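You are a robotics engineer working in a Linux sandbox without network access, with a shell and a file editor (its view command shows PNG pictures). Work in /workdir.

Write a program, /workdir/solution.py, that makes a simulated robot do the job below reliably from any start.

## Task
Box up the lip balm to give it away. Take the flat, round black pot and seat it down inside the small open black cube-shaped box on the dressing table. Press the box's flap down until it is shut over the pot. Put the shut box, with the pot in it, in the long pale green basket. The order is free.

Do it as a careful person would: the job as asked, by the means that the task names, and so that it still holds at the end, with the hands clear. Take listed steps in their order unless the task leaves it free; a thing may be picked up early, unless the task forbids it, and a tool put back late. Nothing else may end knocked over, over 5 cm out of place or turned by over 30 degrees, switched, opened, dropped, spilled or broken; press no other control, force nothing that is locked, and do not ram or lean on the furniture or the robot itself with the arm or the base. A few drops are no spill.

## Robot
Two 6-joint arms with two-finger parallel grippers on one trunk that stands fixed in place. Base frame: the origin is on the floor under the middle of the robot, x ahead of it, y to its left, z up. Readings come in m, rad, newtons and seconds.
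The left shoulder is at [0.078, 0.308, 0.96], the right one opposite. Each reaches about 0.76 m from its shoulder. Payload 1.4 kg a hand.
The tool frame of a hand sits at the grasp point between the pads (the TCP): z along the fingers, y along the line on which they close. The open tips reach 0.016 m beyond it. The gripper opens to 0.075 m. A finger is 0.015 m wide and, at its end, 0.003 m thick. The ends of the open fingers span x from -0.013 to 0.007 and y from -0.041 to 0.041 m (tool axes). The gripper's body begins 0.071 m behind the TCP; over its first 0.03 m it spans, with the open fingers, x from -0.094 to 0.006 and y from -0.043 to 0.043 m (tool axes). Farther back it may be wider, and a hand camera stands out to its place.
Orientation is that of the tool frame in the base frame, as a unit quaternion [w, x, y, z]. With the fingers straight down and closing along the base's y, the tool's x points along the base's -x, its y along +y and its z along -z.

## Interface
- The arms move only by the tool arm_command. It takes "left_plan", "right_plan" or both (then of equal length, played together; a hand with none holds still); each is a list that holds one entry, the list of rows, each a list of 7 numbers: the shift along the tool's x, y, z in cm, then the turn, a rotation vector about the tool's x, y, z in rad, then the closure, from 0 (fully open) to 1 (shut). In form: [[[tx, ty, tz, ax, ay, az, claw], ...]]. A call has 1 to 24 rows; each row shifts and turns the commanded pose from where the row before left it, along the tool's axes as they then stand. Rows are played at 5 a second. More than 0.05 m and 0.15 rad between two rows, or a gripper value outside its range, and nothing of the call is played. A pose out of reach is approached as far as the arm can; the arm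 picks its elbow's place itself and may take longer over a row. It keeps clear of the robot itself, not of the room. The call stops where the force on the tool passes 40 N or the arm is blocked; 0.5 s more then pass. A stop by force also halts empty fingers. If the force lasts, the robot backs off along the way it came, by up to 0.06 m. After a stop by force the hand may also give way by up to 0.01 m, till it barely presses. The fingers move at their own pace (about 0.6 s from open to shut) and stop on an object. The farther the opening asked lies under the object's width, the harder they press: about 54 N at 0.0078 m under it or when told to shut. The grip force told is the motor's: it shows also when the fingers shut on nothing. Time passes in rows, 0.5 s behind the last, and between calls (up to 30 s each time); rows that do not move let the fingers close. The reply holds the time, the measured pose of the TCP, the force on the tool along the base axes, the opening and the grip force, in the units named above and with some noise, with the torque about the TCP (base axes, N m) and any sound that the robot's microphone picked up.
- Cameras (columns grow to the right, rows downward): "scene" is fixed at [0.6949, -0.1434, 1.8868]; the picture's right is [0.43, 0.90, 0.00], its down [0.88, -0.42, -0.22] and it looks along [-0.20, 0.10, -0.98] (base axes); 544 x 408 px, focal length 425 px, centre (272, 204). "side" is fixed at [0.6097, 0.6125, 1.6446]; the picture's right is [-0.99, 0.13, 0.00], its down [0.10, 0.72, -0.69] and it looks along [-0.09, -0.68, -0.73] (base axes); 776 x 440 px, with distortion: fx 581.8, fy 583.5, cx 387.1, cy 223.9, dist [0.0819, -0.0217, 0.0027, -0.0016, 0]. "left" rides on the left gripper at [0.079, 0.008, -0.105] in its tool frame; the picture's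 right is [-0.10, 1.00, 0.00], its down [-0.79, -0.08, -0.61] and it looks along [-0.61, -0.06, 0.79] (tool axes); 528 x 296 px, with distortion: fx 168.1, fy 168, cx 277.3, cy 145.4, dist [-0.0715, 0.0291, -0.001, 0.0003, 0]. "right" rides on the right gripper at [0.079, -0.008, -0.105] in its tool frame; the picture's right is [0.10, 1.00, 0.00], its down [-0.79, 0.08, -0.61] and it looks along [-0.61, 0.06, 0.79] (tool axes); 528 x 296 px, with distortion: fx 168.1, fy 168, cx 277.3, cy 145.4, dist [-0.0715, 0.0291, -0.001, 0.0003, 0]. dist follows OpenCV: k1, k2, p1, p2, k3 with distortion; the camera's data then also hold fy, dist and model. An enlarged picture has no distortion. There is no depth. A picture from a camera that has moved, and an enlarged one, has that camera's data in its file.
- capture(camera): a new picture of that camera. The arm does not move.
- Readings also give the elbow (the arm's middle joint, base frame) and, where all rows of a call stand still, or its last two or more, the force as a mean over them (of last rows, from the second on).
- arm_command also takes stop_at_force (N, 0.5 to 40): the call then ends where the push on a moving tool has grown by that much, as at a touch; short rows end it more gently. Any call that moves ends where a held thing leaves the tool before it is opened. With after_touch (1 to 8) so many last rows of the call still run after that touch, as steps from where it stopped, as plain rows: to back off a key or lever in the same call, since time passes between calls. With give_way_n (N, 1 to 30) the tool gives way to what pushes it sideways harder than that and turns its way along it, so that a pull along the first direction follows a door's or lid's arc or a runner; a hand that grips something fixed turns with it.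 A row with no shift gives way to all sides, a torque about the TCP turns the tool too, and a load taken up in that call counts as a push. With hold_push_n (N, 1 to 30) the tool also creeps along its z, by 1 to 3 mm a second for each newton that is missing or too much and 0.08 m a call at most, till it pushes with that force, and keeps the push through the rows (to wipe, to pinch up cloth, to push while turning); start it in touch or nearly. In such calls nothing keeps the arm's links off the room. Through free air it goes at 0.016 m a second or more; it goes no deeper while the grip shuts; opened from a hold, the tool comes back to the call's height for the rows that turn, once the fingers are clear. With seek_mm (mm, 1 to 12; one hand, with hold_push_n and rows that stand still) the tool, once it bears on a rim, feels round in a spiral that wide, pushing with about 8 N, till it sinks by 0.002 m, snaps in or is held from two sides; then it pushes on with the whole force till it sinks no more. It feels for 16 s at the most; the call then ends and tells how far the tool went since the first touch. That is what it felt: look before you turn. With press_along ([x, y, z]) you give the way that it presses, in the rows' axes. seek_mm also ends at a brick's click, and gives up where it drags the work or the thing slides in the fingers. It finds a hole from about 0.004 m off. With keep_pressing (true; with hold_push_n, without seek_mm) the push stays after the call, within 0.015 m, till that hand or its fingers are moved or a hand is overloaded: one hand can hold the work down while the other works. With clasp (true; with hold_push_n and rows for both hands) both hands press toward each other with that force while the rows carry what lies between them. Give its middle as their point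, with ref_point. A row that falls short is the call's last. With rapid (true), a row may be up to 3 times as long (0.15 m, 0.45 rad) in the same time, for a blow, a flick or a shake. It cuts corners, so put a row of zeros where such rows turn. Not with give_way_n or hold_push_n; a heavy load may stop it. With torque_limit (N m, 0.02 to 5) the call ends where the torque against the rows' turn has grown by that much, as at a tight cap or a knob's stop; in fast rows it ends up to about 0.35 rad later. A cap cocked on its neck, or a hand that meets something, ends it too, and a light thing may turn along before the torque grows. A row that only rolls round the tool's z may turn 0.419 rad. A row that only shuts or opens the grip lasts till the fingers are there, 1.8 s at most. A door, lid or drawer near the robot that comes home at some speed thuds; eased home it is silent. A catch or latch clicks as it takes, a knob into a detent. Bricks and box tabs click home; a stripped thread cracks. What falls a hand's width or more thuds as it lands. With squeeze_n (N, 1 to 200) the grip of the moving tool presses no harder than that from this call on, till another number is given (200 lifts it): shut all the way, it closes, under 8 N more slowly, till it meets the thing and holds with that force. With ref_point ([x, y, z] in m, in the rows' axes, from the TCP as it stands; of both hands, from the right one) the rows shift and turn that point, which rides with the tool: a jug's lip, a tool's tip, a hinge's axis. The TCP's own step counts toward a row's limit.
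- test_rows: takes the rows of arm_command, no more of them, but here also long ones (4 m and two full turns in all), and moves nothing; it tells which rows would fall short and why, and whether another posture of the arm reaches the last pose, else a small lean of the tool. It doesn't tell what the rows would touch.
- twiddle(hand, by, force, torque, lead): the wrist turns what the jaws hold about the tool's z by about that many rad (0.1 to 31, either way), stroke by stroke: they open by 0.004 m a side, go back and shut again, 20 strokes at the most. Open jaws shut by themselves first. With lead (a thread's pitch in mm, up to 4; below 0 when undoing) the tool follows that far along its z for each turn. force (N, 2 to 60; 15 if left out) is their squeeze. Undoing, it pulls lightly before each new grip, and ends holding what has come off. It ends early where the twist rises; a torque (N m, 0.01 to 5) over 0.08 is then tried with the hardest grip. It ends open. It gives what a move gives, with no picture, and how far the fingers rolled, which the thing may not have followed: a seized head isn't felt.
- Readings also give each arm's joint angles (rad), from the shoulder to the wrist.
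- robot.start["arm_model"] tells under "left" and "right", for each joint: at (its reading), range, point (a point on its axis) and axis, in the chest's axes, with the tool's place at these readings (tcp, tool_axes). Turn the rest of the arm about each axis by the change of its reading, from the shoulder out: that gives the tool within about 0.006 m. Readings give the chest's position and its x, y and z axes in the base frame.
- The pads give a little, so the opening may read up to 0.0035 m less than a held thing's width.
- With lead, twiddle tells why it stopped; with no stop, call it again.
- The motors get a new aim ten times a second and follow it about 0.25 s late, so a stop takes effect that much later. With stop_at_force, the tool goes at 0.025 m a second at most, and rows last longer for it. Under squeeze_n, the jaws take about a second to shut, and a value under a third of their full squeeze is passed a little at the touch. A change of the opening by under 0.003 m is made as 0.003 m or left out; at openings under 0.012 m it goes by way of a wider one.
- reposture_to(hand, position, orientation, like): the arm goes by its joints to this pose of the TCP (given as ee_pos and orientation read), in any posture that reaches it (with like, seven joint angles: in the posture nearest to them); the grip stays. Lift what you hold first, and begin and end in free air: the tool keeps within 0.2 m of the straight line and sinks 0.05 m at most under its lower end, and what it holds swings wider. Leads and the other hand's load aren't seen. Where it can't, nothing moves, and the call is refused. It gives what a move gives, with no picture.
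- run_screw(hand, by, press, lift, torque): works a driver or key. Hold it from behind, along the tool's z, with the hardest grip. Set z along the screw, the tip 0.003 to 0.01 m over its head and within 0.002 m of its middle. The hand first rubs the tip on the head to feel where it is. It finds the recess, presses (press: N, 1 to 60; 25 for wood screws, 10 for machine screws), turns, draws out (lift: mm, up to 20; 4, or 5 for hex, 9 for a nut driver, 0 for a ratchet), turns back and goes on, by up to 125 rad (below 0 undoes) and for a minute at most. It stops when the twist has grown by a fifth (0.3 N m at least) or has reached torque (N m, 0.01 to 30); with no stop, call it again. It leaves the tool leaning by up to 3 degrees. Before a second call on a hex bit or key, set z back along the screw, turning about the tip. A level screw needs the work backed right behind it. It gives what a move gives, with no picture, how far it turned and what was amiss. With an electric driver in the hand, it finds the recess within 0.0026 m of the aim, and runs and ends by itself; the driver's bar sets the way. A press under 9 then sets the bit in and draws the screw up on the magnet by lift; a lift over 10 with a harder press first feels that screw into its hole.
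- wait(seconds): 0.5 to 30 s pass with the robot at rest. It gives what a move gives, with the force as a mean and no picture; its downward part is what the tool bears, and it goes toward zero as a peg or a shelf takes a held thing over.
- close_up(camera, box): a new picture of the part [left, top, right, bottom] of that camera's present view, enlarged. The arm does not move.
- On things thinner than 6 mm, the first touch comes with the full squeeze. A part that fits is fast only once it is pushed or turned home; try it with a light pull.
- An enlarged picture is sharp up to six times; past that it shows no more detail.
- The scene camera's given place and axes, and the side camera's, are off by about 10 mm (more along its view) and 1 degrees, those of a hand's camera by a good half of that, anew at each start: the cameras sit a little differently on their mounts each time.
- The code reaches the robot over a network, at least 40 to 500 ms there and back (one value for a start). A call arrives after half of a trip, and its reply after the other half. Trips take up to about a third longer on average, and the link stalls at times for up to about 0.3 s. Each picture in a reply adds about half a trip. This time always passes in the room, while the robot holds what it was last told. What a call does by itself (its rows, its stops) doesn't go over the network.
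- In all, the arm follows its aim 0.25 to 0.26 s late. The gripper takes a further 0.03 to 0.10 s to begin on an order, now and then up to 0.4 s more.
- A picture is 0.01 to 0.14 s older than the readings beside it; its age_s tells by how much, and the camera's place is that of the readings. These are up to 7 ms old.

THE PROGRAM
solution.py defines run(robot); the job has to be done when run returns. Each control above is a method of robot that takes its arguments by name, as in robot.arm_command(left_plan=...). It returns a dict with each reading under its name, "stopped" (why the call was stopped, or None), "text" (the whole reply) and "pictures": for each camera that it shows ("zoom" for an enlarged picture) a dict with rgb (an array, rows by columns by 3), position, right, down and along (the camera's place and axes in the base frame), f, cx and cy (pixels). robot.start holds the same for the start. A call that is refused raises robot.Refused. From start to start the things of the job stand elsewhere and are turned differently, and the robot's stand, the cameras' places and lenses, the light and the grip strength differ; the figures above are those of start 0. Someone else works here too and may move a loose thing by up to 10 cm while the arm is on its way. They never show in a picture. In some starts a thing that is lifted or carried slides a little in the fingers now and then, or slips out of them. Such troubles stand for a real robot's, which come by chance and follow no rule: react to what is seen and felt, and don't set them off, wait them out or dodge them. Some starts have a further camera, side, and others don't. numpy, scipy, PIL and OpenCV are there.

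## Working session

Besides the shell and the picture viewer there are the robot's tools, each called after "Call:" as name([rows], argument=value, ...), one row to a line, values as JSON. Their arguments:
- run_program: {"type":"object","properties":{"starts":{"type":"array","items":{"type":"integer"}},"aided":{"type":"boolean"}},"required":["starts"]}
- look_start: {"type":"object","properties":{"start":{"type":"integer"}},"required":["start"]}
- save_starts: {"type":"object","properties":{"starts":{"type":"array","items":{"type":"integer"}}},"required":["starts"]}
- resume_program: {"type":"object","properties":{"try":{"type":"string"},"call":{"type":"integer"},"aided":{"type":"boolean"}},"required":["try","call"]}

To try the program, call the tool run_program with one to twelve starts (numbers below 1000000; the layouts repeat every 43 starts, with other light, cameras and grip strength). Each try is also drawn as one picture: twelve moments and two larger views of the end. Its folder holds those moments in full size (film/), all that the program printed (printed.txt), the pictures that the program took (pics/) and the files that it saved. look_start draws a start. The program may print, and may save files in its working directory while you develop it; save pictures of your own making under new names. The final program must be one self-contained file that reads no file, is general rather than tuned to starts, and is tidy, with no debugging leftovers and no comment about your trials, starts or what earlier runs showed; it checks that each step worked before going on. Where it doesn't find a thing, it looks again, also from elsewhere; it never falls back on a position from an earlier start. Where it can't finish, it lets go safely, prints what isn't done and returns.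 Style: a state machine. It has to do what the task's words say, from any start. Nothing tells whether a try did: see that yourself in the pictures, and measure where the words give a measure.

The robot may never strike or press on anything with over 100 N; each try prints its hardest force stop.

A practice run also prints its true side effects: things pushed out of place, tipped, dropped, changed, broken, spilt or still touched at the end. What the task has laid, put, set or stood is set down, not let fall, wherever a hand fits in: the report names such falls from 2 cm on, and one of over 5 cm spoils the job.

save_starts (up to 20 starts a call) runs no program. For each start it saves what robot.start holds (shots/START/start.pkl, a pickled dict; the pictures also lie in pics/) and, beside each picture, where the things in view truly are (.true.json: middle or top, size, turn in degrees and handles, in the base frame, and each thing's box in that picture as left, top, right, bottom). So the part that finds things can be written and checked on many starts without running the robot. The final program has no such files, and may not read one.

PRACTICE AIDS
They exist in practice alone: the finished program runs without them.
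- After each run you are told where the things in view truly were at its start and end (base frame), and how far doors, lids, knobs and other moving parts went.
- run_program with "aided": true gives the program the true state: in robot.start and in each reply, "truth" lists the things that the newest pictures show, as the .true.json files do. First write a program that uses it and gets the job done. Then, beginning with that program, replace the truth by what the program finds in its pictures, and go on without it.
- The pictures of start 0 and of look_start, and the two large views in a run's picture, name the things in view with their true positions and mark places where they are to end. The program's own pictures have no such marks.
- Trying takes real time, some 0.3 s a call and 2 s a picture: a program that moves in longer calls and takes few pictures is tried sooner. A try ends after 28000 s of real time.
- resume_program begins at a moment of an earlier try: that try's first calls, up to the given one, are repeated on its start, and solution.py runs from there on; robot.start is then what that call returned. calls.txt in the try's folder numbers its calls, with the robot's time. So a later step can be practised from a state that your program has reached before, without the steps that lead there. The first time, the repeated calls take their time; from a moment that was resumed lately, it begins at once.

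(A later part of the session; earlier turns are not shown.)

```bash
cd /workdir && wc src/*.py && cat mk.sh && cat src/10_geom.py src/20_vision.py
```

```text
  186   884  6388 src/10_geom.py
  183  1208  9411 src/20_vision.py
  229  1501 11802 src/30_arm.py
   87   513  4281 src/40_survey.py
  154   903  7142 src/45_table.py
  240  1772 14057 src/50_plan.py
  459  2338 22055 src/60_job.py
   21    63  1082 src/x_dev.py
   75   263  5587 src/x_exp1.py
   51   138  3828 src/x_exp2.py
   42   148  2881 src/x_exp3.py
   16    54  1207 src/x_exp4.py
   92   402  6580 src/x_log.py
   34   146  2412 src/x_util.py
 1869 10333 98713 total
#!/bin/bash
cd /workdir; ./build.sh 10_geom.py 20_vision.py 30_arm.py 40_survey.py 45_table.py 50_plan.py 60_job.py "$@" && python3 -c "import solution"
"""Box up the lip balm: pot into the box, flap shut, box into the green basket.

The scene camera gives a map of the table. Each hand camera ties its arm to that
map at the thing to be handled. A planner picks the hand, the grip and the way,
and a state machine (class Job) runs the steps and checks each one.
Poses are 4 x 4 matrices; lengths are in metres and angles in radians.
"""
from collections import namedtuple
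from contextlib import suppress
from functools import partial
from itertools import compress

import cv2
import numpy as np
from scipy.ndimage import map_coordinates
from scipy.spatial.transform import Rotation

TABLE = 0.75
POT_RADIUS, POT_HEIGHT = 0.0185, 0.027
BOX_HALF, BOX_HEIGHT, FLAP_LENGTH = 0.0216, 0.0416, 0.0435
POT_WIDTH, BOX_WIDTH, WALL_WIDTH = 2 * POT_RADIUS, 2 * BOX_HALF, 0.001
FLAP_OPEN = np.radians(105)
BASKET_HEIGHT, BASKET_FLOOR = 0.056, 0.002
GREEN_HALF, WHITE_HALF = np.array([0.1275, 0.0415]), np.array([0.128, 0.088])
FULL_OPENING = 0.075


class Trouble(Exception):
    """A step did not work out; the job is surveyed anew."""


class Unseen(Trouble):
    """A picture does not show the thing sought."""


class Slipped(Trouble):
    """The load has left the fingers."""


# ------------------------------------------------------------------ geometry

def turn(axis, angle):
    """Rotation matrices about axis 0, 1 or 2, for any array of angles."""
    angle = np.asarray(angle, float)
    i, j = (axis + 1) % 3, (axis + 2) % 3
    R = np.zeros(angle.shape + (3, 3))
    R[..., axis, axis] = 1
    R[..., i, i] = R[..., j, j] = np.cos(angle)
    R[..., j, i], R[..., i, j] = np.sin(angle), -np.sin(angle)
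    return R


def frame(R, p):
    p = np.asarray(p, float)
    T = np.zeros(np.broadcast_shapes(R.shape[:-2], p.shape[:-1]) + (4, 4))
    T[..., :3, :3], T[..., :3, 3], T[..., 3, 3] = R, p, 1
    return T


def upright(x, y, z, yaw):
    return frame(turn(2, yaw), np.stack(np.broadcast_arrays(x, y, z), -1))


def moved(T, shift):
    return frame(T[..., :3, :3], T[..., :3, 3] + shift)


def raised(T, height):
    return moved(T, [0, 0, height])


def inverse(T):
    R = np.swapaxes(T[..., :3, :3], -1, -2)
    return frame(R, -(R @ T[..., :3, 3:])[..., 0])


def carry(T, points):
    """Points (n x 3) of the frame T, seen from outside it."""
    return points @ np.swapaxes(T[..., :3, :3], -1, -2) + T[..., None, :3, 3]


def from_step(step):
    return frame(Rotation.from_rotvec(step[3:6]).as_matrix(), step[:3])


def to_step(T):
    return np.r_[T[:3, 3], Rotation.from_matrix(T[:3, :3]).as_rotvec()]


def yaw_of(T):
    return np.arctan2(T[..., 1, 0], T[..., 0, 0])


def wrap(angle, period=2 * np.pi):
    return (angle + period / 2) % period - period / 2


def tool_axes(heading, pitch):
    """Fingers leaning from straight down toward `heading`, closing level."""
    return turn(2, heading) @ turn(1, -np.asarray(pitch)) @ np.diag([-1.0, 1, -1])


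def straight(start, end, step=0.01):
    """Poses along the straight line after `start`, up to `end`."""
    change = to_step(inverse(start) @ end)
    count = int(max(np.linalg.norm(change[:3]) / step, np.linalg.norm(change[3:]) / 0.07)) + 1
    return np.array([start @ from_step(change * (i + 1) / count) for i in range(count)])


def grid(*axes):
    return [a.ravel() for a in np.meshgrid(*axes, indexing="ij")]


def corners(x, y, z):
    return np.stack(grid(x, y, z), 1).astype(float)


def slopes(function, x, step=1e-5):
    """A function's value at x and its Jacobian there."""
    value = function(x)
    return value, np.stack([(function(x + d) - value) / step for d in np.eye(len(x)) * step], 1)


# -------------------------------------------------------------------- shapes
# A shape is a list of convex parts. Glossy faces look pale when seen at a glancing angle,
# so flat parts have a normal and round ones an axis. The box's hinge lies on its +x side.

Part = namedtuple("Part", "points normal axis", defaults=[None, None])
UP = np.array([0, 0, 1.0])
HINGE = np.array([0.0211, 0, BOX_HEIGHT])
# Sections of a finger: z, front x, back x, inner and outer y beyond half the opening.
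FINGER = np.array([[16, 6.6, -4, 0.1, 2.8], [13, 6.8, -8.5, 0, 3.3], [-11, 6.8, -27.2, 0.4, 7.5],
                   [-38, 7.1, -54.1, 2.7, 18.5], [-62, 7.1, -94, 2.7, 28]]) / 1000
FINGERTIP = np.array([0.0068, 0, 0.016])


def flap_axes(angle):
    """From the hinge along the flap, and out of its outer face."""
    return (np.array([-np.cos(angle), 0, np.sin(angle)]),
            np.array([np.sin(angle), 0, np.cos(angle)]))


def box_shape(angle):
    sides = [-BOX_HALF, BOX_HALF]
    wall = corners([BOX_HALF], sides, [0, BOX_HEIGHT - 0.0005])
    parts = [Part(wall @ R.T, R[:, 0]) for R in turn(2, np.arange(4) * np.pi / 2)]
    parts.append(Part(corners(sides, sides, [BOX_HEIGHT - 0.0005])))
    along, out = flap_axes(angle)
    flap = HINGE + corners([-0.001, FLAP_LENGTH], sides, [-0.0004, 0.0004]) @ np.array(
        [along, [0, 1, 0], out])
    return parts + [Part(flap, out), Part(flap, -out)]


def pot_shape(_=None):
    rim = turn(2, np.arange(40) * np.pi / 20)[:, :, 0]
    rings = [(0.0018, 0), (0.0006, 0.0012), (0, 0.017), (0, POT_HEIGHT - 0.0012), (0.001, POT_HEIGHT)]
    rings = [rim * (POT_RADIUS - less) + z * UP for less, z in rings]
    return [Part(np.vstack(rings), axis=UP), Part(np.vstack(rings[-2:]))]


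def basket_shape(_=None):
    bend = turn(2, np.radians([0, 30, 60, 90]))[:, :2, 0] * 0.012
    rings = [(0.009, 0), (0, BASKET_HEIGHT - 0.004), (0.001, BASKET_HEIGHT)]
    return [Part(np.array([[*(sign * (GREEN_HALF - less - 0.012 + step)), z] for less, z in rings
                           for sign in corners([-1, 1], [-1, 1], [0])[:, :2] for step in bend]))]


def finger_sections(opening, side):
    return np.array([corners([front, back], [side * (opening / 2 + inner), side * (opening / 2 + outer)], [z])
                     for z, front, back, inner, outer in FINGER])


def finger_shape(opening, roots=False):
    spans = [(0, 3), (2, 4), (3, 5)][:3 if roots else 2]
    return [Part(np.vstack(finger_sections(opening, side)[a:b])) for side in (-1, 1) for a, b in spans]


def gripper_shape(opening):
    body = Part(corners([-0.094, 0.004], [-0.05, 0.05], [-0.09, -0.056]))
    return finger_shape(opening, roots=True) + [body]


def placed(T, shape):
    return [Part(carry(T, part.points)) for part in shape]


# -------------------------------------------------------------------- vision

Fit = namedtuple("Fit", "pose angle doubt hits share")
NO_FIT = Fit(None, 0, None, 0, 0)
DARK_FACING = 0.45


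def camera_pose(picture):
    axes = np.array([picture["right"], picture["down"], picture["along"]]).T
    return frame(Rotation.from_matrix(axes).as_matrix(), picture["position"])


def painted(size, polygons):
    mask = np.zeros(size, "u1")
    for polygon in polygons:
        cv2.fillConvexPoly(mask, np.round(polygon * 8).astype("i4"), 1, shift=3)
    return mask


class View:
    """A picture without distortion, in which the things sought are dark."""

    def __init__(self, picture, pose):
        self.rgb, self.pose = picture["rgb"], pose
        self.f, self.centre = picture["f"], np.array([picture["cx"], picture["cy"]]) - 0.5
        self.tone = cv2.GaussianBlur(self.rgb.astype("f").mean(2), (0, 0), 0.6)
        self.light = np.percentile(self.tone, 75)
        self.covered = np.zeros(self.tone.shape, "u1")

    def project(self, points):
        local = (points - self.pose[:3, 3]) @ self.pose[:3, :3]
        return self.centre + self.f * local[..., :2] / np.maximum(local[..., 2:], 0.01)

    def on_level(self, pixels, z):
        """Where the rays through these pixels meet the level z."""
        flat = (np.asarray(pixels, float) - self.centre) / self.f
        rays = flat @ self.pose[:3, :2].T + self.pose[:3, 2]
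        return self.pose[:3, 3] + rays * (z - self.pose[2, 3]) / rays[..., 2:]

    def sample(self, image, pixels, outside=np.nan):
        pixels = pixels.astype("f")
        return cv2.remap(image, pixels[..., 0], pixels[..., 1], cv2.INTER_LINEAR, borderValue=outside)

    def hull(self, points):
        """The outline of convex points: their order, its corners and outward normals."""
        pixels = self.project(points)
        order = cv2.convexHull(pixels.astype("f"), returnPoints=False)[:, 0]
        sides = pixels[np.roll(order, -1)] - pixels[order]
        return order, pixels[order], sides[:, ::-1] * [1, -1] / (np.hypot(*sides.T)[:, None] + 1e-9)

    def cover(self, parts, margin):
        """Leave out of account where these parts lie in the picture."""
        mask = painted(self.tone.shape, [self.hull(part.points)[1] for part in parts])
        self.covered |= cv2.dilate(mask, np.ones((2 * margin + 1,) * 2, "u1"))

    def darkness(self):
        return np.clip((0.5 - self.tone / self.light) / 0.2, 0, 1).astype("f")

    def shades(self, points):
        """How light the picture is at those of the points that show; the table is about 1."""
        pixels = self.project(points)[None]
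        return self.sample(self.tone, pixels, 0)[self.sample(self.covered, pixels, 1) == 0] / self.light


def facing(part, eye):
    """How squarely a part faces an eye: 1 for full on, 0 for edge on."""
    sight = eye - part.points.mean(0)
    sight = sight / np.linalg.norm(sight)
    if part.axis is not None:
        return np.linalg.norm(np.cross(part.axis, sight))
    return 1 if part.normal is None else part.normal @ sight


def outline(view, shape, pose):
    """Points on the shape's free outline, as weights of its corners; their normals; and how many of
    them should show. A glancing part may look dark or pale, so its inner or its outer edge shows."""
    eye = carry(inverse(pose), view.pose[None, :3, 3])[0]
    points = carry(pose, np.vstack([part.points for part in shape]))
    firsts = np.cumsum([0] + [len(part.points) for part in shape])
    seen = [(first, facing(part, eye) > DARK_FACING, *view.hull(points[first:last]))
            for part, first, last in zip(shape, firsts, firsts[1:]) if facing(part, eye) > 0.1]
    weights, normals, due = [], [], 0
    for first, sure, order, hull, out in seen:
        lengths = np.hypot(*(np.roll(hull, -1, 0) - hull).T)
        ends = np.cumsum(lengths)
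        run = np.arange(2, ends[-1], max(3, ends[-1] / 150))
        side = np.searchsorted(ends, run)
        left = ((ends[side] - run) / lengths[side])[:, None]
        own = np.eye(len(points))[first + order]
        weight = left * own[side] + (1 - left) * np.roll(own, -1, 0)[side]
        beyond = view.project(weight @ points) + 3.5 * out[side]
        free = view.sample(view.covered, beyond[None], 1)[0] == 0
        for other, dark, _, other_hull, other_out in seen:
            if other != first:
                clear = ((beyond[:, None] - other_hull) * other_out).sum(2).max(1) > 2.5
                free, sure = (free & clear, sure) if dark else (free, sure & clear)
        weights.append(weight[free])
        normals.append(out[side][free])
        due += (free.sum() + (free & sure).sum()) / 2
    return np.vstack(weights), np.vstack(normals), due


def find_edges(view, pixels, normals, reach):
    """How far along each normal the picture turns from dark to light, and whether it does."""
    steps = np.arange(-reach - 5, reach + 5.01, 0.5)
    rays = pixels[:, None] + normals[:, None] * steps[:, None]
    sideways = (normals[:, ::-1] * [1, -1])[:, None]
    profile = sum(view.sample(view.tone, rays + k * sideways) for k in (-1, 0, 1)) / 3
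    i = np.arange(10, len(steps) - 10)
    rise = np.nan_to_num((profile[:, i + 2] - profile[:, i - 2]) / (profile[:, i - 5] + 25), nan=-1)
    best = i[(rise * np.exp(-0.5 * (steps[i] / reach) ** 2)).argmax(1)]
    window = np.nan_to_num(np.take_along_axis(profile, best[:, None] + np.arange(-9, 10), 1))
    dark, light = window[:, :3].mean(1), window[:, -3:].mean(1)
    lit = (window[:, 3:-3] - dark[:, None]) / np.maximum(light - dark, 1)[:, None]
    fine = 3 - (lit.sum(1) - (lit[:, 0] + lit[:, -1]) / 2) / 2
    return steps[best] + fine + 0.25, (light > 1.4 * dark + 8) & (abs(fine) < 1) & (window.min(1) > 0)


def match(view, shape, pose, spread, scales=(1,)):
    """Slide the shape over the picture to where it is dark inside and light around."""
    dark = np.clip(np.log(0.6 * view.light / (view.tone + 1)) / 2, 0, 1)
    dark = np.where(view.covered, 0.4, dark).astype("f")
    eye, best = view.pose[:3, 3], (-np.inf, pose)
    sure = [facing(part, carry(inverse(pose), eye[None])[0]) > DARK_FACING for part in shape]
    for scale in scales:
        trial = moved(pose, (pose[:3, 3] - eye) * (scale - 1))
        hulls = [np.clip(view.hull(part.points)[1], -500, 1300) for part in placed(trial, shape)]
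        low = np.vstack(hulls).min(0).astype(int) - 10
        size = np.vstack(hulls).max(0).astype(int) + 11 - low
        whole = painted(size[::-1], [hull - low for hull in hulls])
        inside = painted(size[::-1], [hull - low for hull in compress(hulls, sure)])
        around = cv2.dilate(whole, np.ones((15, 15), "u1")) - whole
        pattern = inside / max(inside.sum(), 1) - around / around.sum()
        pixel = max((trial[:3, 3] - eye) @ view.pose[:3, 2], 0.03) / view.f
        reach = int(3 * spread / pixel)
        window = cv2.warpAffine(dark, np.c_[np.eye(2), reach - low], (size + 2 * reach).tolist(), borderValue=0.4)
        scores = cv2.matchTemplate(window, pattern.astype("f"), cv2.TM_CCORR)
        shifts = (np.indices(scores.shape)[::-1].transpose(1, 2, 0) - reach) * pixel
        scores = scores - 0.03 * (shifts ** 2).sum(2) / spread ** 2
        peak = np.unravel_index(scores.argmax(), scores.shape)
        if scores[peak] > best[0]:
            best = scores[peak], moved(trial, view.pose[:3, :2] @ shifts[peak])
    return best


def fit(view, shape_at, pose, angle, spread):
    """Lay a shape's outline on the picture's edges. `spread` tells how freely the pose
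    (shift and turn in its own axes) and the shape's one free measure may change."""
    spread, x = np.array(spread, float), np.zeros(7)
    shape = shape_at(angle)
    rest = np.vstack([part.points for part in shape])

    def pixels_at(x):
        points = rest if x[6] == 0 else np.vstack([part.points for part in shape_at(angle + x[6])])
        return view.project(carry(pose @ from_step(x), weights @ points))

    for reach in (10, 5, 2.5, 2.5):
        weights, normals, due = outline(view, shape_at(angle + x[6]), pose @ from_step(x))
        if len(weights) < 12:
            return NO_FIT
        start = pixels_at(x)
        offsets, clear = find_edges(view, start, normals, reach)
        for scale in (reach, reach / 2, reach / 4, reach / 5):
            miss, J = slopes(lambda x: ((pixels_at(x) - start) * normals).sum(1) - offsets, x)
            trust = clear / (1 + (miss / scale) ** 2) ** 2
            certainty = J.T * trust @ J + np.diag(spread ** -2)
            x = x - np.linalg.solve(certainty, J.T @ (trust * miss) + x / spread ** 2)
    hits = int((clear & (abs(miss) < 0.9)).sum())
    return Fit(pose @ from_step(x), angle + x[6], np.linalg.inv(certainty)[:6, :6], hits, hits / due)


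def close_up(robot, camera, pose, point, span):
    """A view about `span` high around a point, by a camera at `pose`."""
    lens = robot.start["pictures"][camera]
    size = np.array(lens["rgb"].shape[1::-1])
    local = carry(inverse(pose), np.array([point]))[0]
    local[2] = max(local[2], 0.03)
    half = size / 2 * np.clip(span * lens["f"] / local[2] / size[1], 1 / 6, 0.98)
    middle = np.clip([lens["cx"], lens["cy"]] + lens["f"] * local[:2] / local[2], half, size - half)
    box = [int(v) for v in np.r_[middle - half, middle + half]]
    return View(robot.close_up(camera=camera, box=box)["pictures"]["zoom"], pose)
```

```bash
cd /workdir && cat src/30_arm.py src/40_survey.py src/45_table.py
```

```text
# ----------------------------------------------------------------------- arm

UPPER_ARM, FOREARM, FOREARM_BEND = 0.264, np.hypot(0.245, 0.06), np.arctan2(0.06, 0.245)
WRIST_TO_TCP = np.array([0.044, 0, 0.1663])
JOINT_LOW = np.array([-2.58, -1.535, 0.035, -1.535, 0.035, -2.059])
JOINT_HIGH = np.array([3.01, 2.059, 3.054, 1.535, 3.106, 2.059])
ROW_UNITS = np.array([100, 100, 100, 1, 1, 1])
ROW_GRAIN = np.array([100, 100, 100, 1000, 1000, 1000])
# How far each joint trails its command, going down and going up.
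JOINT_LAG = np.array([[-4, -14, -12, -8, -5, -5], [4, 14, 6, 8, 5, 5]]) / 1000
SHOULDER = np.eye(6)[1]
HOP = np.array([0.042, 0.042, 0.042, 0.02, 0.015, 0.01, 0.005, 0, 0, 0])
PARKED = np.array([-0.8, 0.1, 1.72, 1.32, np.pi / 2, 0])


class Arm:
    """One arm with its gripper and camera, moved in the map's frame.

    `error` holds six joint offsets and a shift that turn the readings into the
    true pose on the map; a Kalman filter learns them from what the camera sees."""

    def __init__(self, robot, name):
        self.robot, self.name = robot, name
        self.side = 1 if name == "left" else -1
        self.base = np.array(robot.start["chest position"]) + [0.06, 0.3 * self.side, 0]
        self.read(robot.start)
        self.aim = self.forward(self.q)
        self.lead, self.hopping = np.zeros(6), False
        self.closure, self.clicked = 0.0, False
        self.mount = inverse(self.aim) @ camera_pose(robot.start["pictures"][name])
        self.calibrated = False
        self.forget()

    def forget(self):
        self.error, self.seen_at = np.zeros(9), None
        self.doubt = np.diag([0.015, 0.02, 0.02, 0.03, 0.03, 0.03, 0.022, 0.022, 0.004]) ** 2

    def read(self, reply):
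        self.opening = reply[self.name + "_grip_width"]
        self.q = np.array(reply[self.name + "_joint angles"])[[0, 1, 3, 4, 5, 6]]
        axes = Rotation.from_quat(np.roll(reply[self.name + "_orientation"], -1)).as_matrix()
        self.sharpen(frame(axes, reply[self.name + "_ee_pos"]))

    def sharpen(self, pose):
        """Refine the joint angles with a reading of the tool's pose, which is steadier."""
        weight = np.array([10, 10, 10, 1, 1, 1])
        miss, J = slopes(lambda q: to_step(inverse(pose) @ self.forward(q)) * weight, self.q)
        self.q = self.q - np.linalg.solve(J.T @ J + np.eye(6), J.T @ miss)

    def forward(self, q):
        q = np.moveaxis(q, -1, 0)
        R = turn(2, -self.side * q[0])
        p = self.base + R @ [0.02, 0, 0]
        for angle, link in ((q[1], [0, 0, UPPER_ARM]), (q[2] - np.pi / 2, [0.245, 0, 0.06]),
                            (q[3] - np.pi / 2, [0, 0, -0.074])):
            R = R @ turn(1, angle)
            p = p + R @ link
        R = R @ turn(0, self.side * (q[4] - np.pi / 2)) @ turn(2, self.side * q[5]) @ tool_axes(0, 0)
        return frame(R, p + R @ WRIST_TO_TCP)

    def backward(self, T):
        """Joint angles for poses, and the room (m) left to the arm's limits; below 0 is out of reach."""
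        R = T[..., :3, :3]
        wrist = T[..., :3, 3] - R @ WRIST_TO_TCP - self.base
        swing = np.arctan2(wrist[..., 1], wrist[..., 0])
        M = turn(2, -swing) @ R @ tool_axes(0, 0)
        tilt = np.arctan2(M[..., 0, 2], M[..., 2, 2])
        out = np.hypot(wrist[..., 0], wrist[..., 1]) - 0.02 + 0.074 * np.sin(tilt)
        up = wrist[..., 2] + 0.074 * np.cos(tilt)
        span = np.hypot(out, up)
        bend = np.arccos(np.clip((span ** 2 - UPPER_ARM ** 2 - FOREARM ** 2) / (2 * UPPER_ARM * FOREARM), -1, 1))
        shoulder = np.arctan2(out, up) - np.arctan2(FOREARM * np.sin(bend), UPPER_ARM + FOREARM * np.cos(bend))
        elbow = bend + FOREARM_BEND
        q = np.stack([-self.side * swing, shoulder, elbow, tilt + np.pi - shoulder - elbow,
                      np.pi / 2 - self.side * np.arcsin(np.clip(M[..., 1, 2], -1, 1)),
                      self.side * np.arctan2(M[..., 1, 0], M[..., 1, 1])], -1)
        slack = np.minimum(q - JOINT_LOW, JOINT_HIGH - q).min(-1)
        return q, np.minimum(UPPER_ARM + FOREARM - 0.003 - span, 0.2 * (slack - 0.05))

    def pose_at(self, q, error=None):
        error = self.error if error is None else error
        return moved(self.forward(q + error[:6]), error[6:])

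    def joints_for(self, T):
        q, room = self.backward(moved(T, -self.error[6:]))
        return q - self.error[:6], room

    def bearing(self, places):
        return np.arctan2(places[..., 1] - self.base[1], places[..., 0] - self.base[0])

    def above(self, T, height):
        """A higher pose, leaning a little more so that it stays within reach."""
        swing = turn(2, self.bearing(T[..., :3, 3]))
        lean = swing @ turn(1, -1.1 * height) @ np.swapaxes(swing, -1, -2)
        return frame(lean @ T[..., :3, :3], T[..., :3, 3] + [0, 0, height])

    @property
    def pose(self):
        return self.pose_at(self.q)

    def command(self, aims, **options):
        """Send tool poses, as the arm itself reckons them, row by row."""
        for first in range(0, len(aims), 24):
            rows = []
            for aim in aims[first:first + 24]:
                row = np.round(to_step(inverse(self.aim) @ aim) * ROW_UNITS * ROW_GRAIN) / ROW_GRAIN
                rows.append([*row.tolist(), self.closure])
                self.aim = self.aim @ from_step(row / ROW_UNITS)
            reply = self.robot.arm_command(**{self.name + "_plan": [rows]}, **options)
            self.read(reply)
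            self.clicked |= "click" in reply["text"]
            if reply["stopped"]:
                self.aim, self.lead, self.hopping = self.forward(self.q), np.zeros(6), False
                kind = Slipped if "left the tool" in reply["stopped"] else Trouble
                raise kind(f"the {self.name} arm was stopped: {reply['stopped']}")

    def run_joints(self, goals, **options):
        """Go through joint angles, leading each moving joint by what it trails."""
        rows, last = [], self.q
        for goal in goals:
            change = goal - last
            self.lead = np.where(abs(change) < 3e-4, self.lead, np.where(change > 0, JOINT_LAG[1], JOINT_LAG[0]))
            travel = np.linalg.norm(self.forward(goal)[:3, 3] - self.forward(last)[:3, 3])
            count = int(max(abs(change).sum() / 0.16, travel / 0.03)) + 1
            rows += [last + change * (i + 1) / count + self.lead for i in range(count)]
            last = goal
        aims, previous = [], self.aim
        for aim in self.forward(np.array(rows)):
            step = to_step(inverse(previous) @ aim)
            too_long = np.linalg.norm(step[:3]) > 0.048 or np.linalg.norm(step[3:]) > 0.145
            aims += list(straight(previous, aim, 0.03)) if too_long else [aim]
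            previous = aim
        self.command(aims + [previous] * 2, **options)
        self.lead, self.hopping = rows[-1] - self.q, False

    def follow(self, poses):
        goals, room = self.joints_for(poses)
        if room.min() < -0.003:
            raise Trouble(f"a pose is out of the {self.name} arm's reach")
        self.run_joints(goals)

    def descend(self, goal):
        """Get over the goal early, then come straight down onto it."""
        height = self.pose[2, 3] - goal[2, 3]
        self.follow(np.array([self.above(goal, h) for h in np.linspace(0.8 * height, 0, int(abs(height) / 0.007) + 2)]))

    def rise(self, height):
        """Go straight up, or as nearly so as the reach allows."""
        start = self.pose
        goals, room = self.joints_for(np.array([self.above(start, h) for h in np.arange(0.01, height + 0.005, 0.01)]))
        self.run_joints(goals if room.min() > -0.003 else [self.q - SHOULDER * height / 0.55])

    def steer(self, point, target):
        """The change of shoulder and wrist that brings a point of the tool onto a target."""
        now, J = slopes(lambda q: carry(self.pose_at(q), point[None])[0], self.q)
        change = np.zeros(6)
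        change[[1, 3, 4]] = np.linalg.solve(J[:, [1, 3, 4]], target - now)
        return change

    def aim_joints(self, aims):
        self.command(list(self.forward(np.array(aims))))
        self.lead = aims[-1] - self.q

    def settle(self, point, target, within, tries, short=0):
        """Bring a point of the tool to where `short` more of the shoulder takes it onto a target.
        Small steps stick, so the hand hops and lands anew, aiming off by part of its last miss.
        Returns whether it stood right already."""
        for count in range(tries):
            miss = self.steer(point, target) - SHOULDER * short
            if 0.2 * abs(miss[3:5]).max() < within and abs(miss[1]) < 0.0045:
                return count == 0
            aim = self.q + (self.lead + 0.65 * miss if self.hopping else SHOULDER * JOINT_LAG[1] + miss)
            self.aim_joints([aim - SHOULDER * up for up in HOP])
            self.hopping = True
        return False

    def dip(self, angle):
        """Lower the hand by the shoulder alone, which keeps the wrist as it is."""
        self.aim_joints([self.q + self.lead + SHOULDER * angle * part for part in (0.35, 0.7, 1, 1, 1)])

    def grip(self, opening, squeeze=200):
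        """Set the fingers and wait till they stand still."""
        self.closure = float(np.clip(1 - opening / FULL_OPENING, 0, 1))
        for _ in range(5):
            before = self.opening
            self.command([self.aim] * 6, squeeze_n=squeeze)
            if min(abs(self.opening - before), abs(self.opening - opening)) < 0.001:
                break

    def view(self, point, span):
        """A close-up of a point, both in the tool's frame."""
        view = close_up(self.robot, self.name, self.mount, point, span)
        view.cover(gripper_shape(self.opening + 0.001), 3)
        return view

    def view_map(self, point, span):
        """A close-up of a point, both in the map's frame."""
        view = self.view(carry(inverse(self.pose), np.array([point]))[0], span)
        view.pose = self.pose @ self.mount
        return view

    def calibrate(self):
        """Find how the camera really sits, from the open fingers against a light ground."""
        view = close_up(self.robot, self.name, self.mount, [-0.008, 0, -0.003], 0.1)
        shape = finger_shape(self.opening)
        guesses = [match(view, shape, np.eye(4), 0.02, [scale])[1] for scale in (0.88, 0.94, 1, 1.06, 1.12)]
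        view.cover([Part(np.vstack(finger_sections(self.opening, side)[3:])) for side in (-1, 1)], 3)
        from_camera = placed(inverse(self.mount), shape)
        found = max((fit(view, lambda _: from_camera, pose @ self.mount, 0, [0.02] * 3 + [0.007] * 3 + [1e-6])
                     for pose in guesses), key=lambda found: found.hits)
        if found.share > 0.55:
            self.mount = self.mount @ inverse(found.pose) @ self.mount
            self.calibrated = True

    def learn(self, found, pose, spread):
        """Square a thing's pose in the tool's frame with its pose on the map, known to
        `spread`. Returns its bettered pose, or None if the two cannot be squared."""
        if self.seen_at is not None:
            change = abs(self.q - self.seen_at)
            self.doubt += np.diag(np.r_[0.002 + 0.03 * change, [0.0005 + 0.008 * change[:3].sum()] * 3]) ** 2
        self.seen_at = self.q
        miss, J = slopes(lambda e: to_step(inverse(pose) @ self.pose_at(self.q, e) @ found.pose), self.error)
        mapped = np.diag(spread) ** 2
        gain = np.linalg.inv(J @ self.doubt @ J.T + found.doubt + np.diag([0.0002] * 3 + [0.008] * 3) ** 2 + mapped)
        if miss @ gain @ miss > 50:
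            return None
        self.error = self.error - self.doubt @ J.T @ gain @ miss
        self.doubt = self.doubt - self.doubt @ J.T @ gain @ J @ self.doubt
        return pose @ from_step(mapped @ gain @ miss)


# -------------------------------------------------------------------- survey

CELL, MAP_LOW, MAP_HIGH = 0.004, np.array([0.3, -0.7]), np.array([1.0, 0.6])
CELLS = np.stack(np.meshgrid(*map(np.arange, MAP_LOW, MAP_HIGH, [CELL] * 2), indexing="ij"), -1)


def from_above(view, image, z):
    """A picture laid out on the map's cells at the level z."""
    return view.sample(image, view.project(np.dstack([CELLS, np.full(CELLS.shape[:2], z)])), 0)


def patches(mask):
    """The outlines of a mask's patches, the largest first."""
    found = cv2.findContours(mask.astype("u1"), cv2.RETR_EXTERNAL, cv2.CHAIN_APPROX_NONE)[0]
    return sorted((outline[:, 0] for outline in found), key=cv2.contourArea, reverse=True)


def distances(mask):
    """Each cell's distance from a mask, below 0 inside it."""
    outside, inside = (cv2.distanceTransform(m.astype("u1"), cv2.DIST_L2, 5) for m in (mask == 0, mask != 0))
    return np.where(mask, 0.5 - inside, np.minimum(outside, 200) - 0.5) * CELL


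def look_up(field, points):
    """A field over the map's cells, read at any points."""
    cells = np.moveaxis((points[..., :2] - MAP_LOW) / CELL, -1, 0)
    return map_coordinates(field, cells, order=1, mode="nearest")


def roughness(view):
    """How fast the brightness changes, against what grain and soft shadows make."""
    level = np.log(cv2.GaussianBlur(view.tone, (0, 0), 0.9) + 8)
    change = np.hypot(*np.gradient(level))
    return change / (0.012 + 2.5 * np.median(change[view.tone > np.percentile(view.tone, 60)]))


def greenness(view, blur):
    """How much greener each pixel is than the light ones mostly are."""
    red, green, blue = np.log(cv2.GaussianBlur(view.rgb.astype("f"), (0, 0), blur) + 8).transpose(2, 0, 1)
    tint = green - 0.65 * red - 0.35 * blue
    return (tint - np.median(tint[view.tone > np.percentile(view.tone, 60)])) * (view.darkness() < 0.5)


def table_top(view):
    """How far each cell lies beyond the table's front edge, where floor turns to light top."""
    light = from_above(view, ((greenness(view, 1.2) > -0.07) & (view.darkness() == 0)).astype("f"), TABLE)
    ys = np.linspace(-0.4, 0.4, 100)
    xs, leans = grid(np.arange(0.35, 0.8, 0.002), np.linspace(-0.08, 0.08, 17))
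    lines = np.stack(np.broadcast_arrays(xs[:, None] + leans[:, None] * ys, ys), -1)
    steps = sum(look_up(light, lines + [d, 0]) - look_up(light, lines - [d, 0]) for d in (0.003, 0.01, 0.025))
    best = steps.mean(1).argmax()
    return CELLS @ [1, -leans[best]] - xs[best]


def find_rectangle(field, half, bands):
    """Where a rectangle fits a field best. Each band (from, to, weight) runs along its sides."""
    offsets = np.stack(np.meshgrid(*[np.arange(-45, 46) * CELL] * 2, indexing="ij"), -1)
    best = -np.inf, None
    for yaw in np.radians(np.arange(0, 180, 2)):
        beyond = (abs(offsets @ turn(2, yaw)[:2, :2]) - half).max(-1)
        masks = [((beyond > low) & (beyond < high), weight) for low, high, weight in bands]
        scores = cv2.filter2D(field, -1, sum(mask * weight / mask.sum() for mask, weight in masks))
        if scores.max() > best[0]:
            best = scores.max(), upright(*CELLS.reshape(-1, 2)[scores.argmax()], TABLE, yaw)
    return best


def find_green_basket(view, top):
    tint = np.clip(from_above(view, greenness(view, 1.2), TABLE + 0.04), -0.02, 0.06) * top
    without_holes = cv2.morphologyEx(tint, cv2.MORPH_CLOSE, cv2.getStructuringElement(cv2.MORPH_ELLIPSE, (17, 17)))
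    return find_rectangle(without_holes, GREEN_HALF, [(-1, 0, 1), (0, 0.02, -1)])


def find_white_basket(view, top):
    slots = np.clip(from_above(view, roughness(view), TABLE + 0.03), 0, 4) * top
    return find_rectangle(slots, WHITE_HALF, [(-0.018, 0.002, 1), (0.006, 0.02, -0.5), (-0.05, -0.022, -0.5)])


def dark_spots(view, top):
    """Places on the table where something small and black stands."""
    dark = from_above(view, view.darkness() * (1 - view.covered), TABLE + 0.025) > 0.25
    for patch in patches(cv2.morphologyEx(dark.astype("u1"), cv2.MORPH_OPEN, np.ones((5, 5)))):
        middle, size, _ = cv2.minAreaRect(patch)
        if 0.018 < min(size) * CELL and max(size) * CELL < 0.11 and top[round(middle[1]), round(middle[0])]:
            yield np.r_[MAP_LOW + CELL * np.array(middle[::-1]), TABLE]


class Thing:
    """A thing on the map. Its frame lies in the middle of its base."""

    angle, span, freedom = 0.0, 0.09, (0.1, 1e-4)
    spread = np.array([0.0015, 0.0015, 0, 0, 0, 0.02])

    def __init__(self, pose, doubt=0):
        self.pose, self.spread = pose, np.maximum(self.spread, np.array([1, 1, 0, 0, 0, 4]) * doubt)

    @property
    def place(self):
        return self.pose[:3, 3]

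    def fit(self, view, pose, angle, spread, tilt=0.05):
        """Find the thing in a view, within about `spread` of a guess."""
        scales = (0.9, 0.95, 1, 1.05, 1.1) if spread > 0.012 else (1,)
        pose = match(view, self.shape_at(angle), pose, spread, scales)[1]
        return fit(view, self.shape_at, pose, angle, [2 * spread] * 3 + [tilt, tilt, *self.freedom])


class Pot(Thing):
    name, height, top, shape_at, freedom = "pot", POT_HEIGHT, POT_HEIGHT, staticmethod(pot_shape), (1e-4, 1e-4)
    spread, squeeze = np.array([0.0015, 0.0015, 0, 0, 0, 10]), 22

    def blocks(self):
        return [block(self.pose, [-POT_RADIUS, -POT_RADIUS, 0], [POT_RADIUS, POT_RADIUS, POT_HEIGHT])]


class Box(Thing):
    name, height, top, shape_at, freedom = "box", 0.06, BOX_HEIGHT, staticmethod(box_shape), (0.1, 0.06)
    # The card keeps a dent from a firm grip.
    angle, span, squeeze = FLAP_OPEN, 0.115, 7.5
    # While the hinge's side is in doubt: how well each side fits the picture in which the box was found.
    votes = None

    def blocks(self):
        return box_blocks(self.pose, self.angle)

    def fit(self, view, pose, angle, spread, tilt=0.05):
        """A flap seen edge on does not show in the outline, so the top must agree too:
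        shut, it bears a white label in its middle; open, it is a black hole."""
        found = super().fit(view, pose, angle, spread, tilt)
        if found.hits == 0:
            return found
        top, middle = (view.shades(carry(found.pose, square(half, BOX_HEIGHT))) for half in (0.018, 0.006))
        if len(middle) < 200:
            return found
        label = np.percentile(middle, 97) > max(0.33, 2.2 * np.median(top))
        black = np.percentile(top, 10) < 0.05 and not label
        if black if found.angle < 0.3 else label:
            return NO_FIT
        return found._replace(share=found.share + 0.3 * label)

    @staticmethod
    def filled(view, pose):
        """Whether a view from above shows the pot's lid in the black of the open box; None if it cannot tell."""
        lid = carry(pose, square(0.008, POT_HEIGHT))
        shades = view.shades(lid)
        if facing(Part(lid, UP), view.pose[:3, 3]) < 0.8 or not len(shades) or 0.05 < np.median(shades) < 0.09:
            return None
        return np.median(shades) > 0.05


class Basket(Thing):
    name, height, shape_at, span = "basket", 0.08, staticmethod(basket_shape), 0.22
    spread = np.array([0.006, 0.006, 0, 0, 0, 0.04])

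    def fit(self, view, pose, angle, spread, tilt=0.05):
        view.tone, view.light = np.clip(120 - 1600 * greenness(view, 1.5), 20, 140).astype("f"), 125
        return super().fit(view, pose, angle, spread, tilt)

    def holds(self, place):
        return beyond_rim(self.pose, GREEN_HALF, place) < 0


def square(half, z):
    return corners(*[np.linspace(-half, half, 17)] * 2, [z])


def block(pose, low, high):
    return inverse(pose), (np.array(high) + low) / 2, (np.array(high) - low) / 2


def box_blocks(pose, angle, hollow=False):
    """The box's flap, and its body or just its side walls, as blocks to keep clear of."""
    along, out = flap_axes(angle)
    flap = frame(np.array([along, [0, -1, 0], out]).T, HINGE)
    spans = [(-0.035, WALL_WIDTH - BOX_HALF), (BOX_HALF - WALL_WIDTH, 0.035)] if hollow else [(-BOX_HALF, BOX_HALF)]
    return [block(pose @ flap, [0, -BOX_HALF, -0.002], [FLAP_LENGTH, BOX_HALF, 0.001])] + [
        block(pose, [-BOX_HALF, low, 0], [BOX_HALF, high, BOX_HEIGHT]) for low, high in spans]


def beyond_rim(pose, half, points):
    """How far points lie outside a basket's rim, seen from above."""
    local = abs((points[..., :2] - pose[:2, 3]) @ pose[:2, :2]) - half
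    return np.maximum(local[..., 0], local[..., 1])


class Table:
    """The table with its baskets and clutter, as the scene camera shows them."""

    def __init__(self, view):
        self.inward = table_top(view)
        score, pose = find_white_basket(view, self.inward > 0)
        self.others = [(pose, WHITE_HALF)] if score > 1 else []
        rough = from_above(view, roughness(view) + 9 * view.darkness(), TABLE + 0.01) > 2.5
        self.rough = rough & (self.inward > 0.02) | (from_above(view, np.ones_like(view.tone), TABLE) < 0.5)
        self.basket = self.clutter = None

    @property
    def baskets(self):
        return self.others + ([(self.basket.pose, GREEN_HALF)] if self.basket else [])

    def mark_clutter(self, things):
        """Whatever else shows on the table, besides the baskets and these things."""
        rough = self.rough
        for pose, half in self.baskets:
            rough = rough & (beyond_rim(pose, half, CELLS) > 0.03)
        for thing in things:
            rough = rough & (np.linalg.norm(CELLS - thing.place[:2], axis=-1) > 0.07)
        self.clutter = distances(cv2.morphologyEx(rough.astype("u1"), cv2.MORPH_OPEN, np.ones((2, 2))))

    def floor_at(self, place):
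        inside = any(beyond_rim(pose, half, place) < 0 for pose, half in self.baskets)
        return TABLE + BASKET_FLOOR * inside

    def free_around(self, places):
        """How much bare table there is around places."""
        rims = [beyond_rim(pose, half, places) for pose, half in self.baskets]
        return np.min([look_up(self.inward, places), look_up(self.clutter, places), *rims], 0)

    def gaps(self, points, blocks):
        """How near sets of points (..., n, 3) come to the table, each basket and each block."""
        height = points[..., 2] - TABLE
        gaps = [np.minimum(np.maximum(height, -0.01 - look_up(self.inward, points)),
                           np.maximum(height - 0.02, look_up(self.clutter, points)))]
        for pose, half in self.baskets:
            out = beyond_rim(pose, half, points)
            wall = 0.011 - 0.005 * np.minimum(height / BASKET_HEIGHT, 1)
            gaps.append(np.maximum(np.maximum(out, -out - wall), height - BASKET_HEIGHT))
        for back, middle, half in blocks:
            local = abs(points @ back[:3, :3].T + back[:3, 3] - middle) - half
            gaps.append(np.maximum(np.maximum(local[..., 0], local[..., 1]), local[..., 2]))
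        return np.stack([gap.min(-1) for gap in gaps], -1)

    def hidden(self, cameras, place):
        """How much of a small thing is behind a basket's wall or out of view, for each of these cameras."""
        points = place + corners([-0.017, 0.017], [-0.017, 0.017], [0.003, 0.018])
        x, y, z = carry(inverse(cameras), points).T
        rays = points[:, None] + (cameras[:, None, None, :3, 3] - points[:, None]) * np.linspace(0, 1, 40)[:, None]
        walled = self.gaps(rays, [])[..., 1:].min(-1, initial=1) < 0.003
        return (walled | ((abs(x) > 1.3 * z) | (abs(y) > 0.82 * z)).T).mean(1)
```

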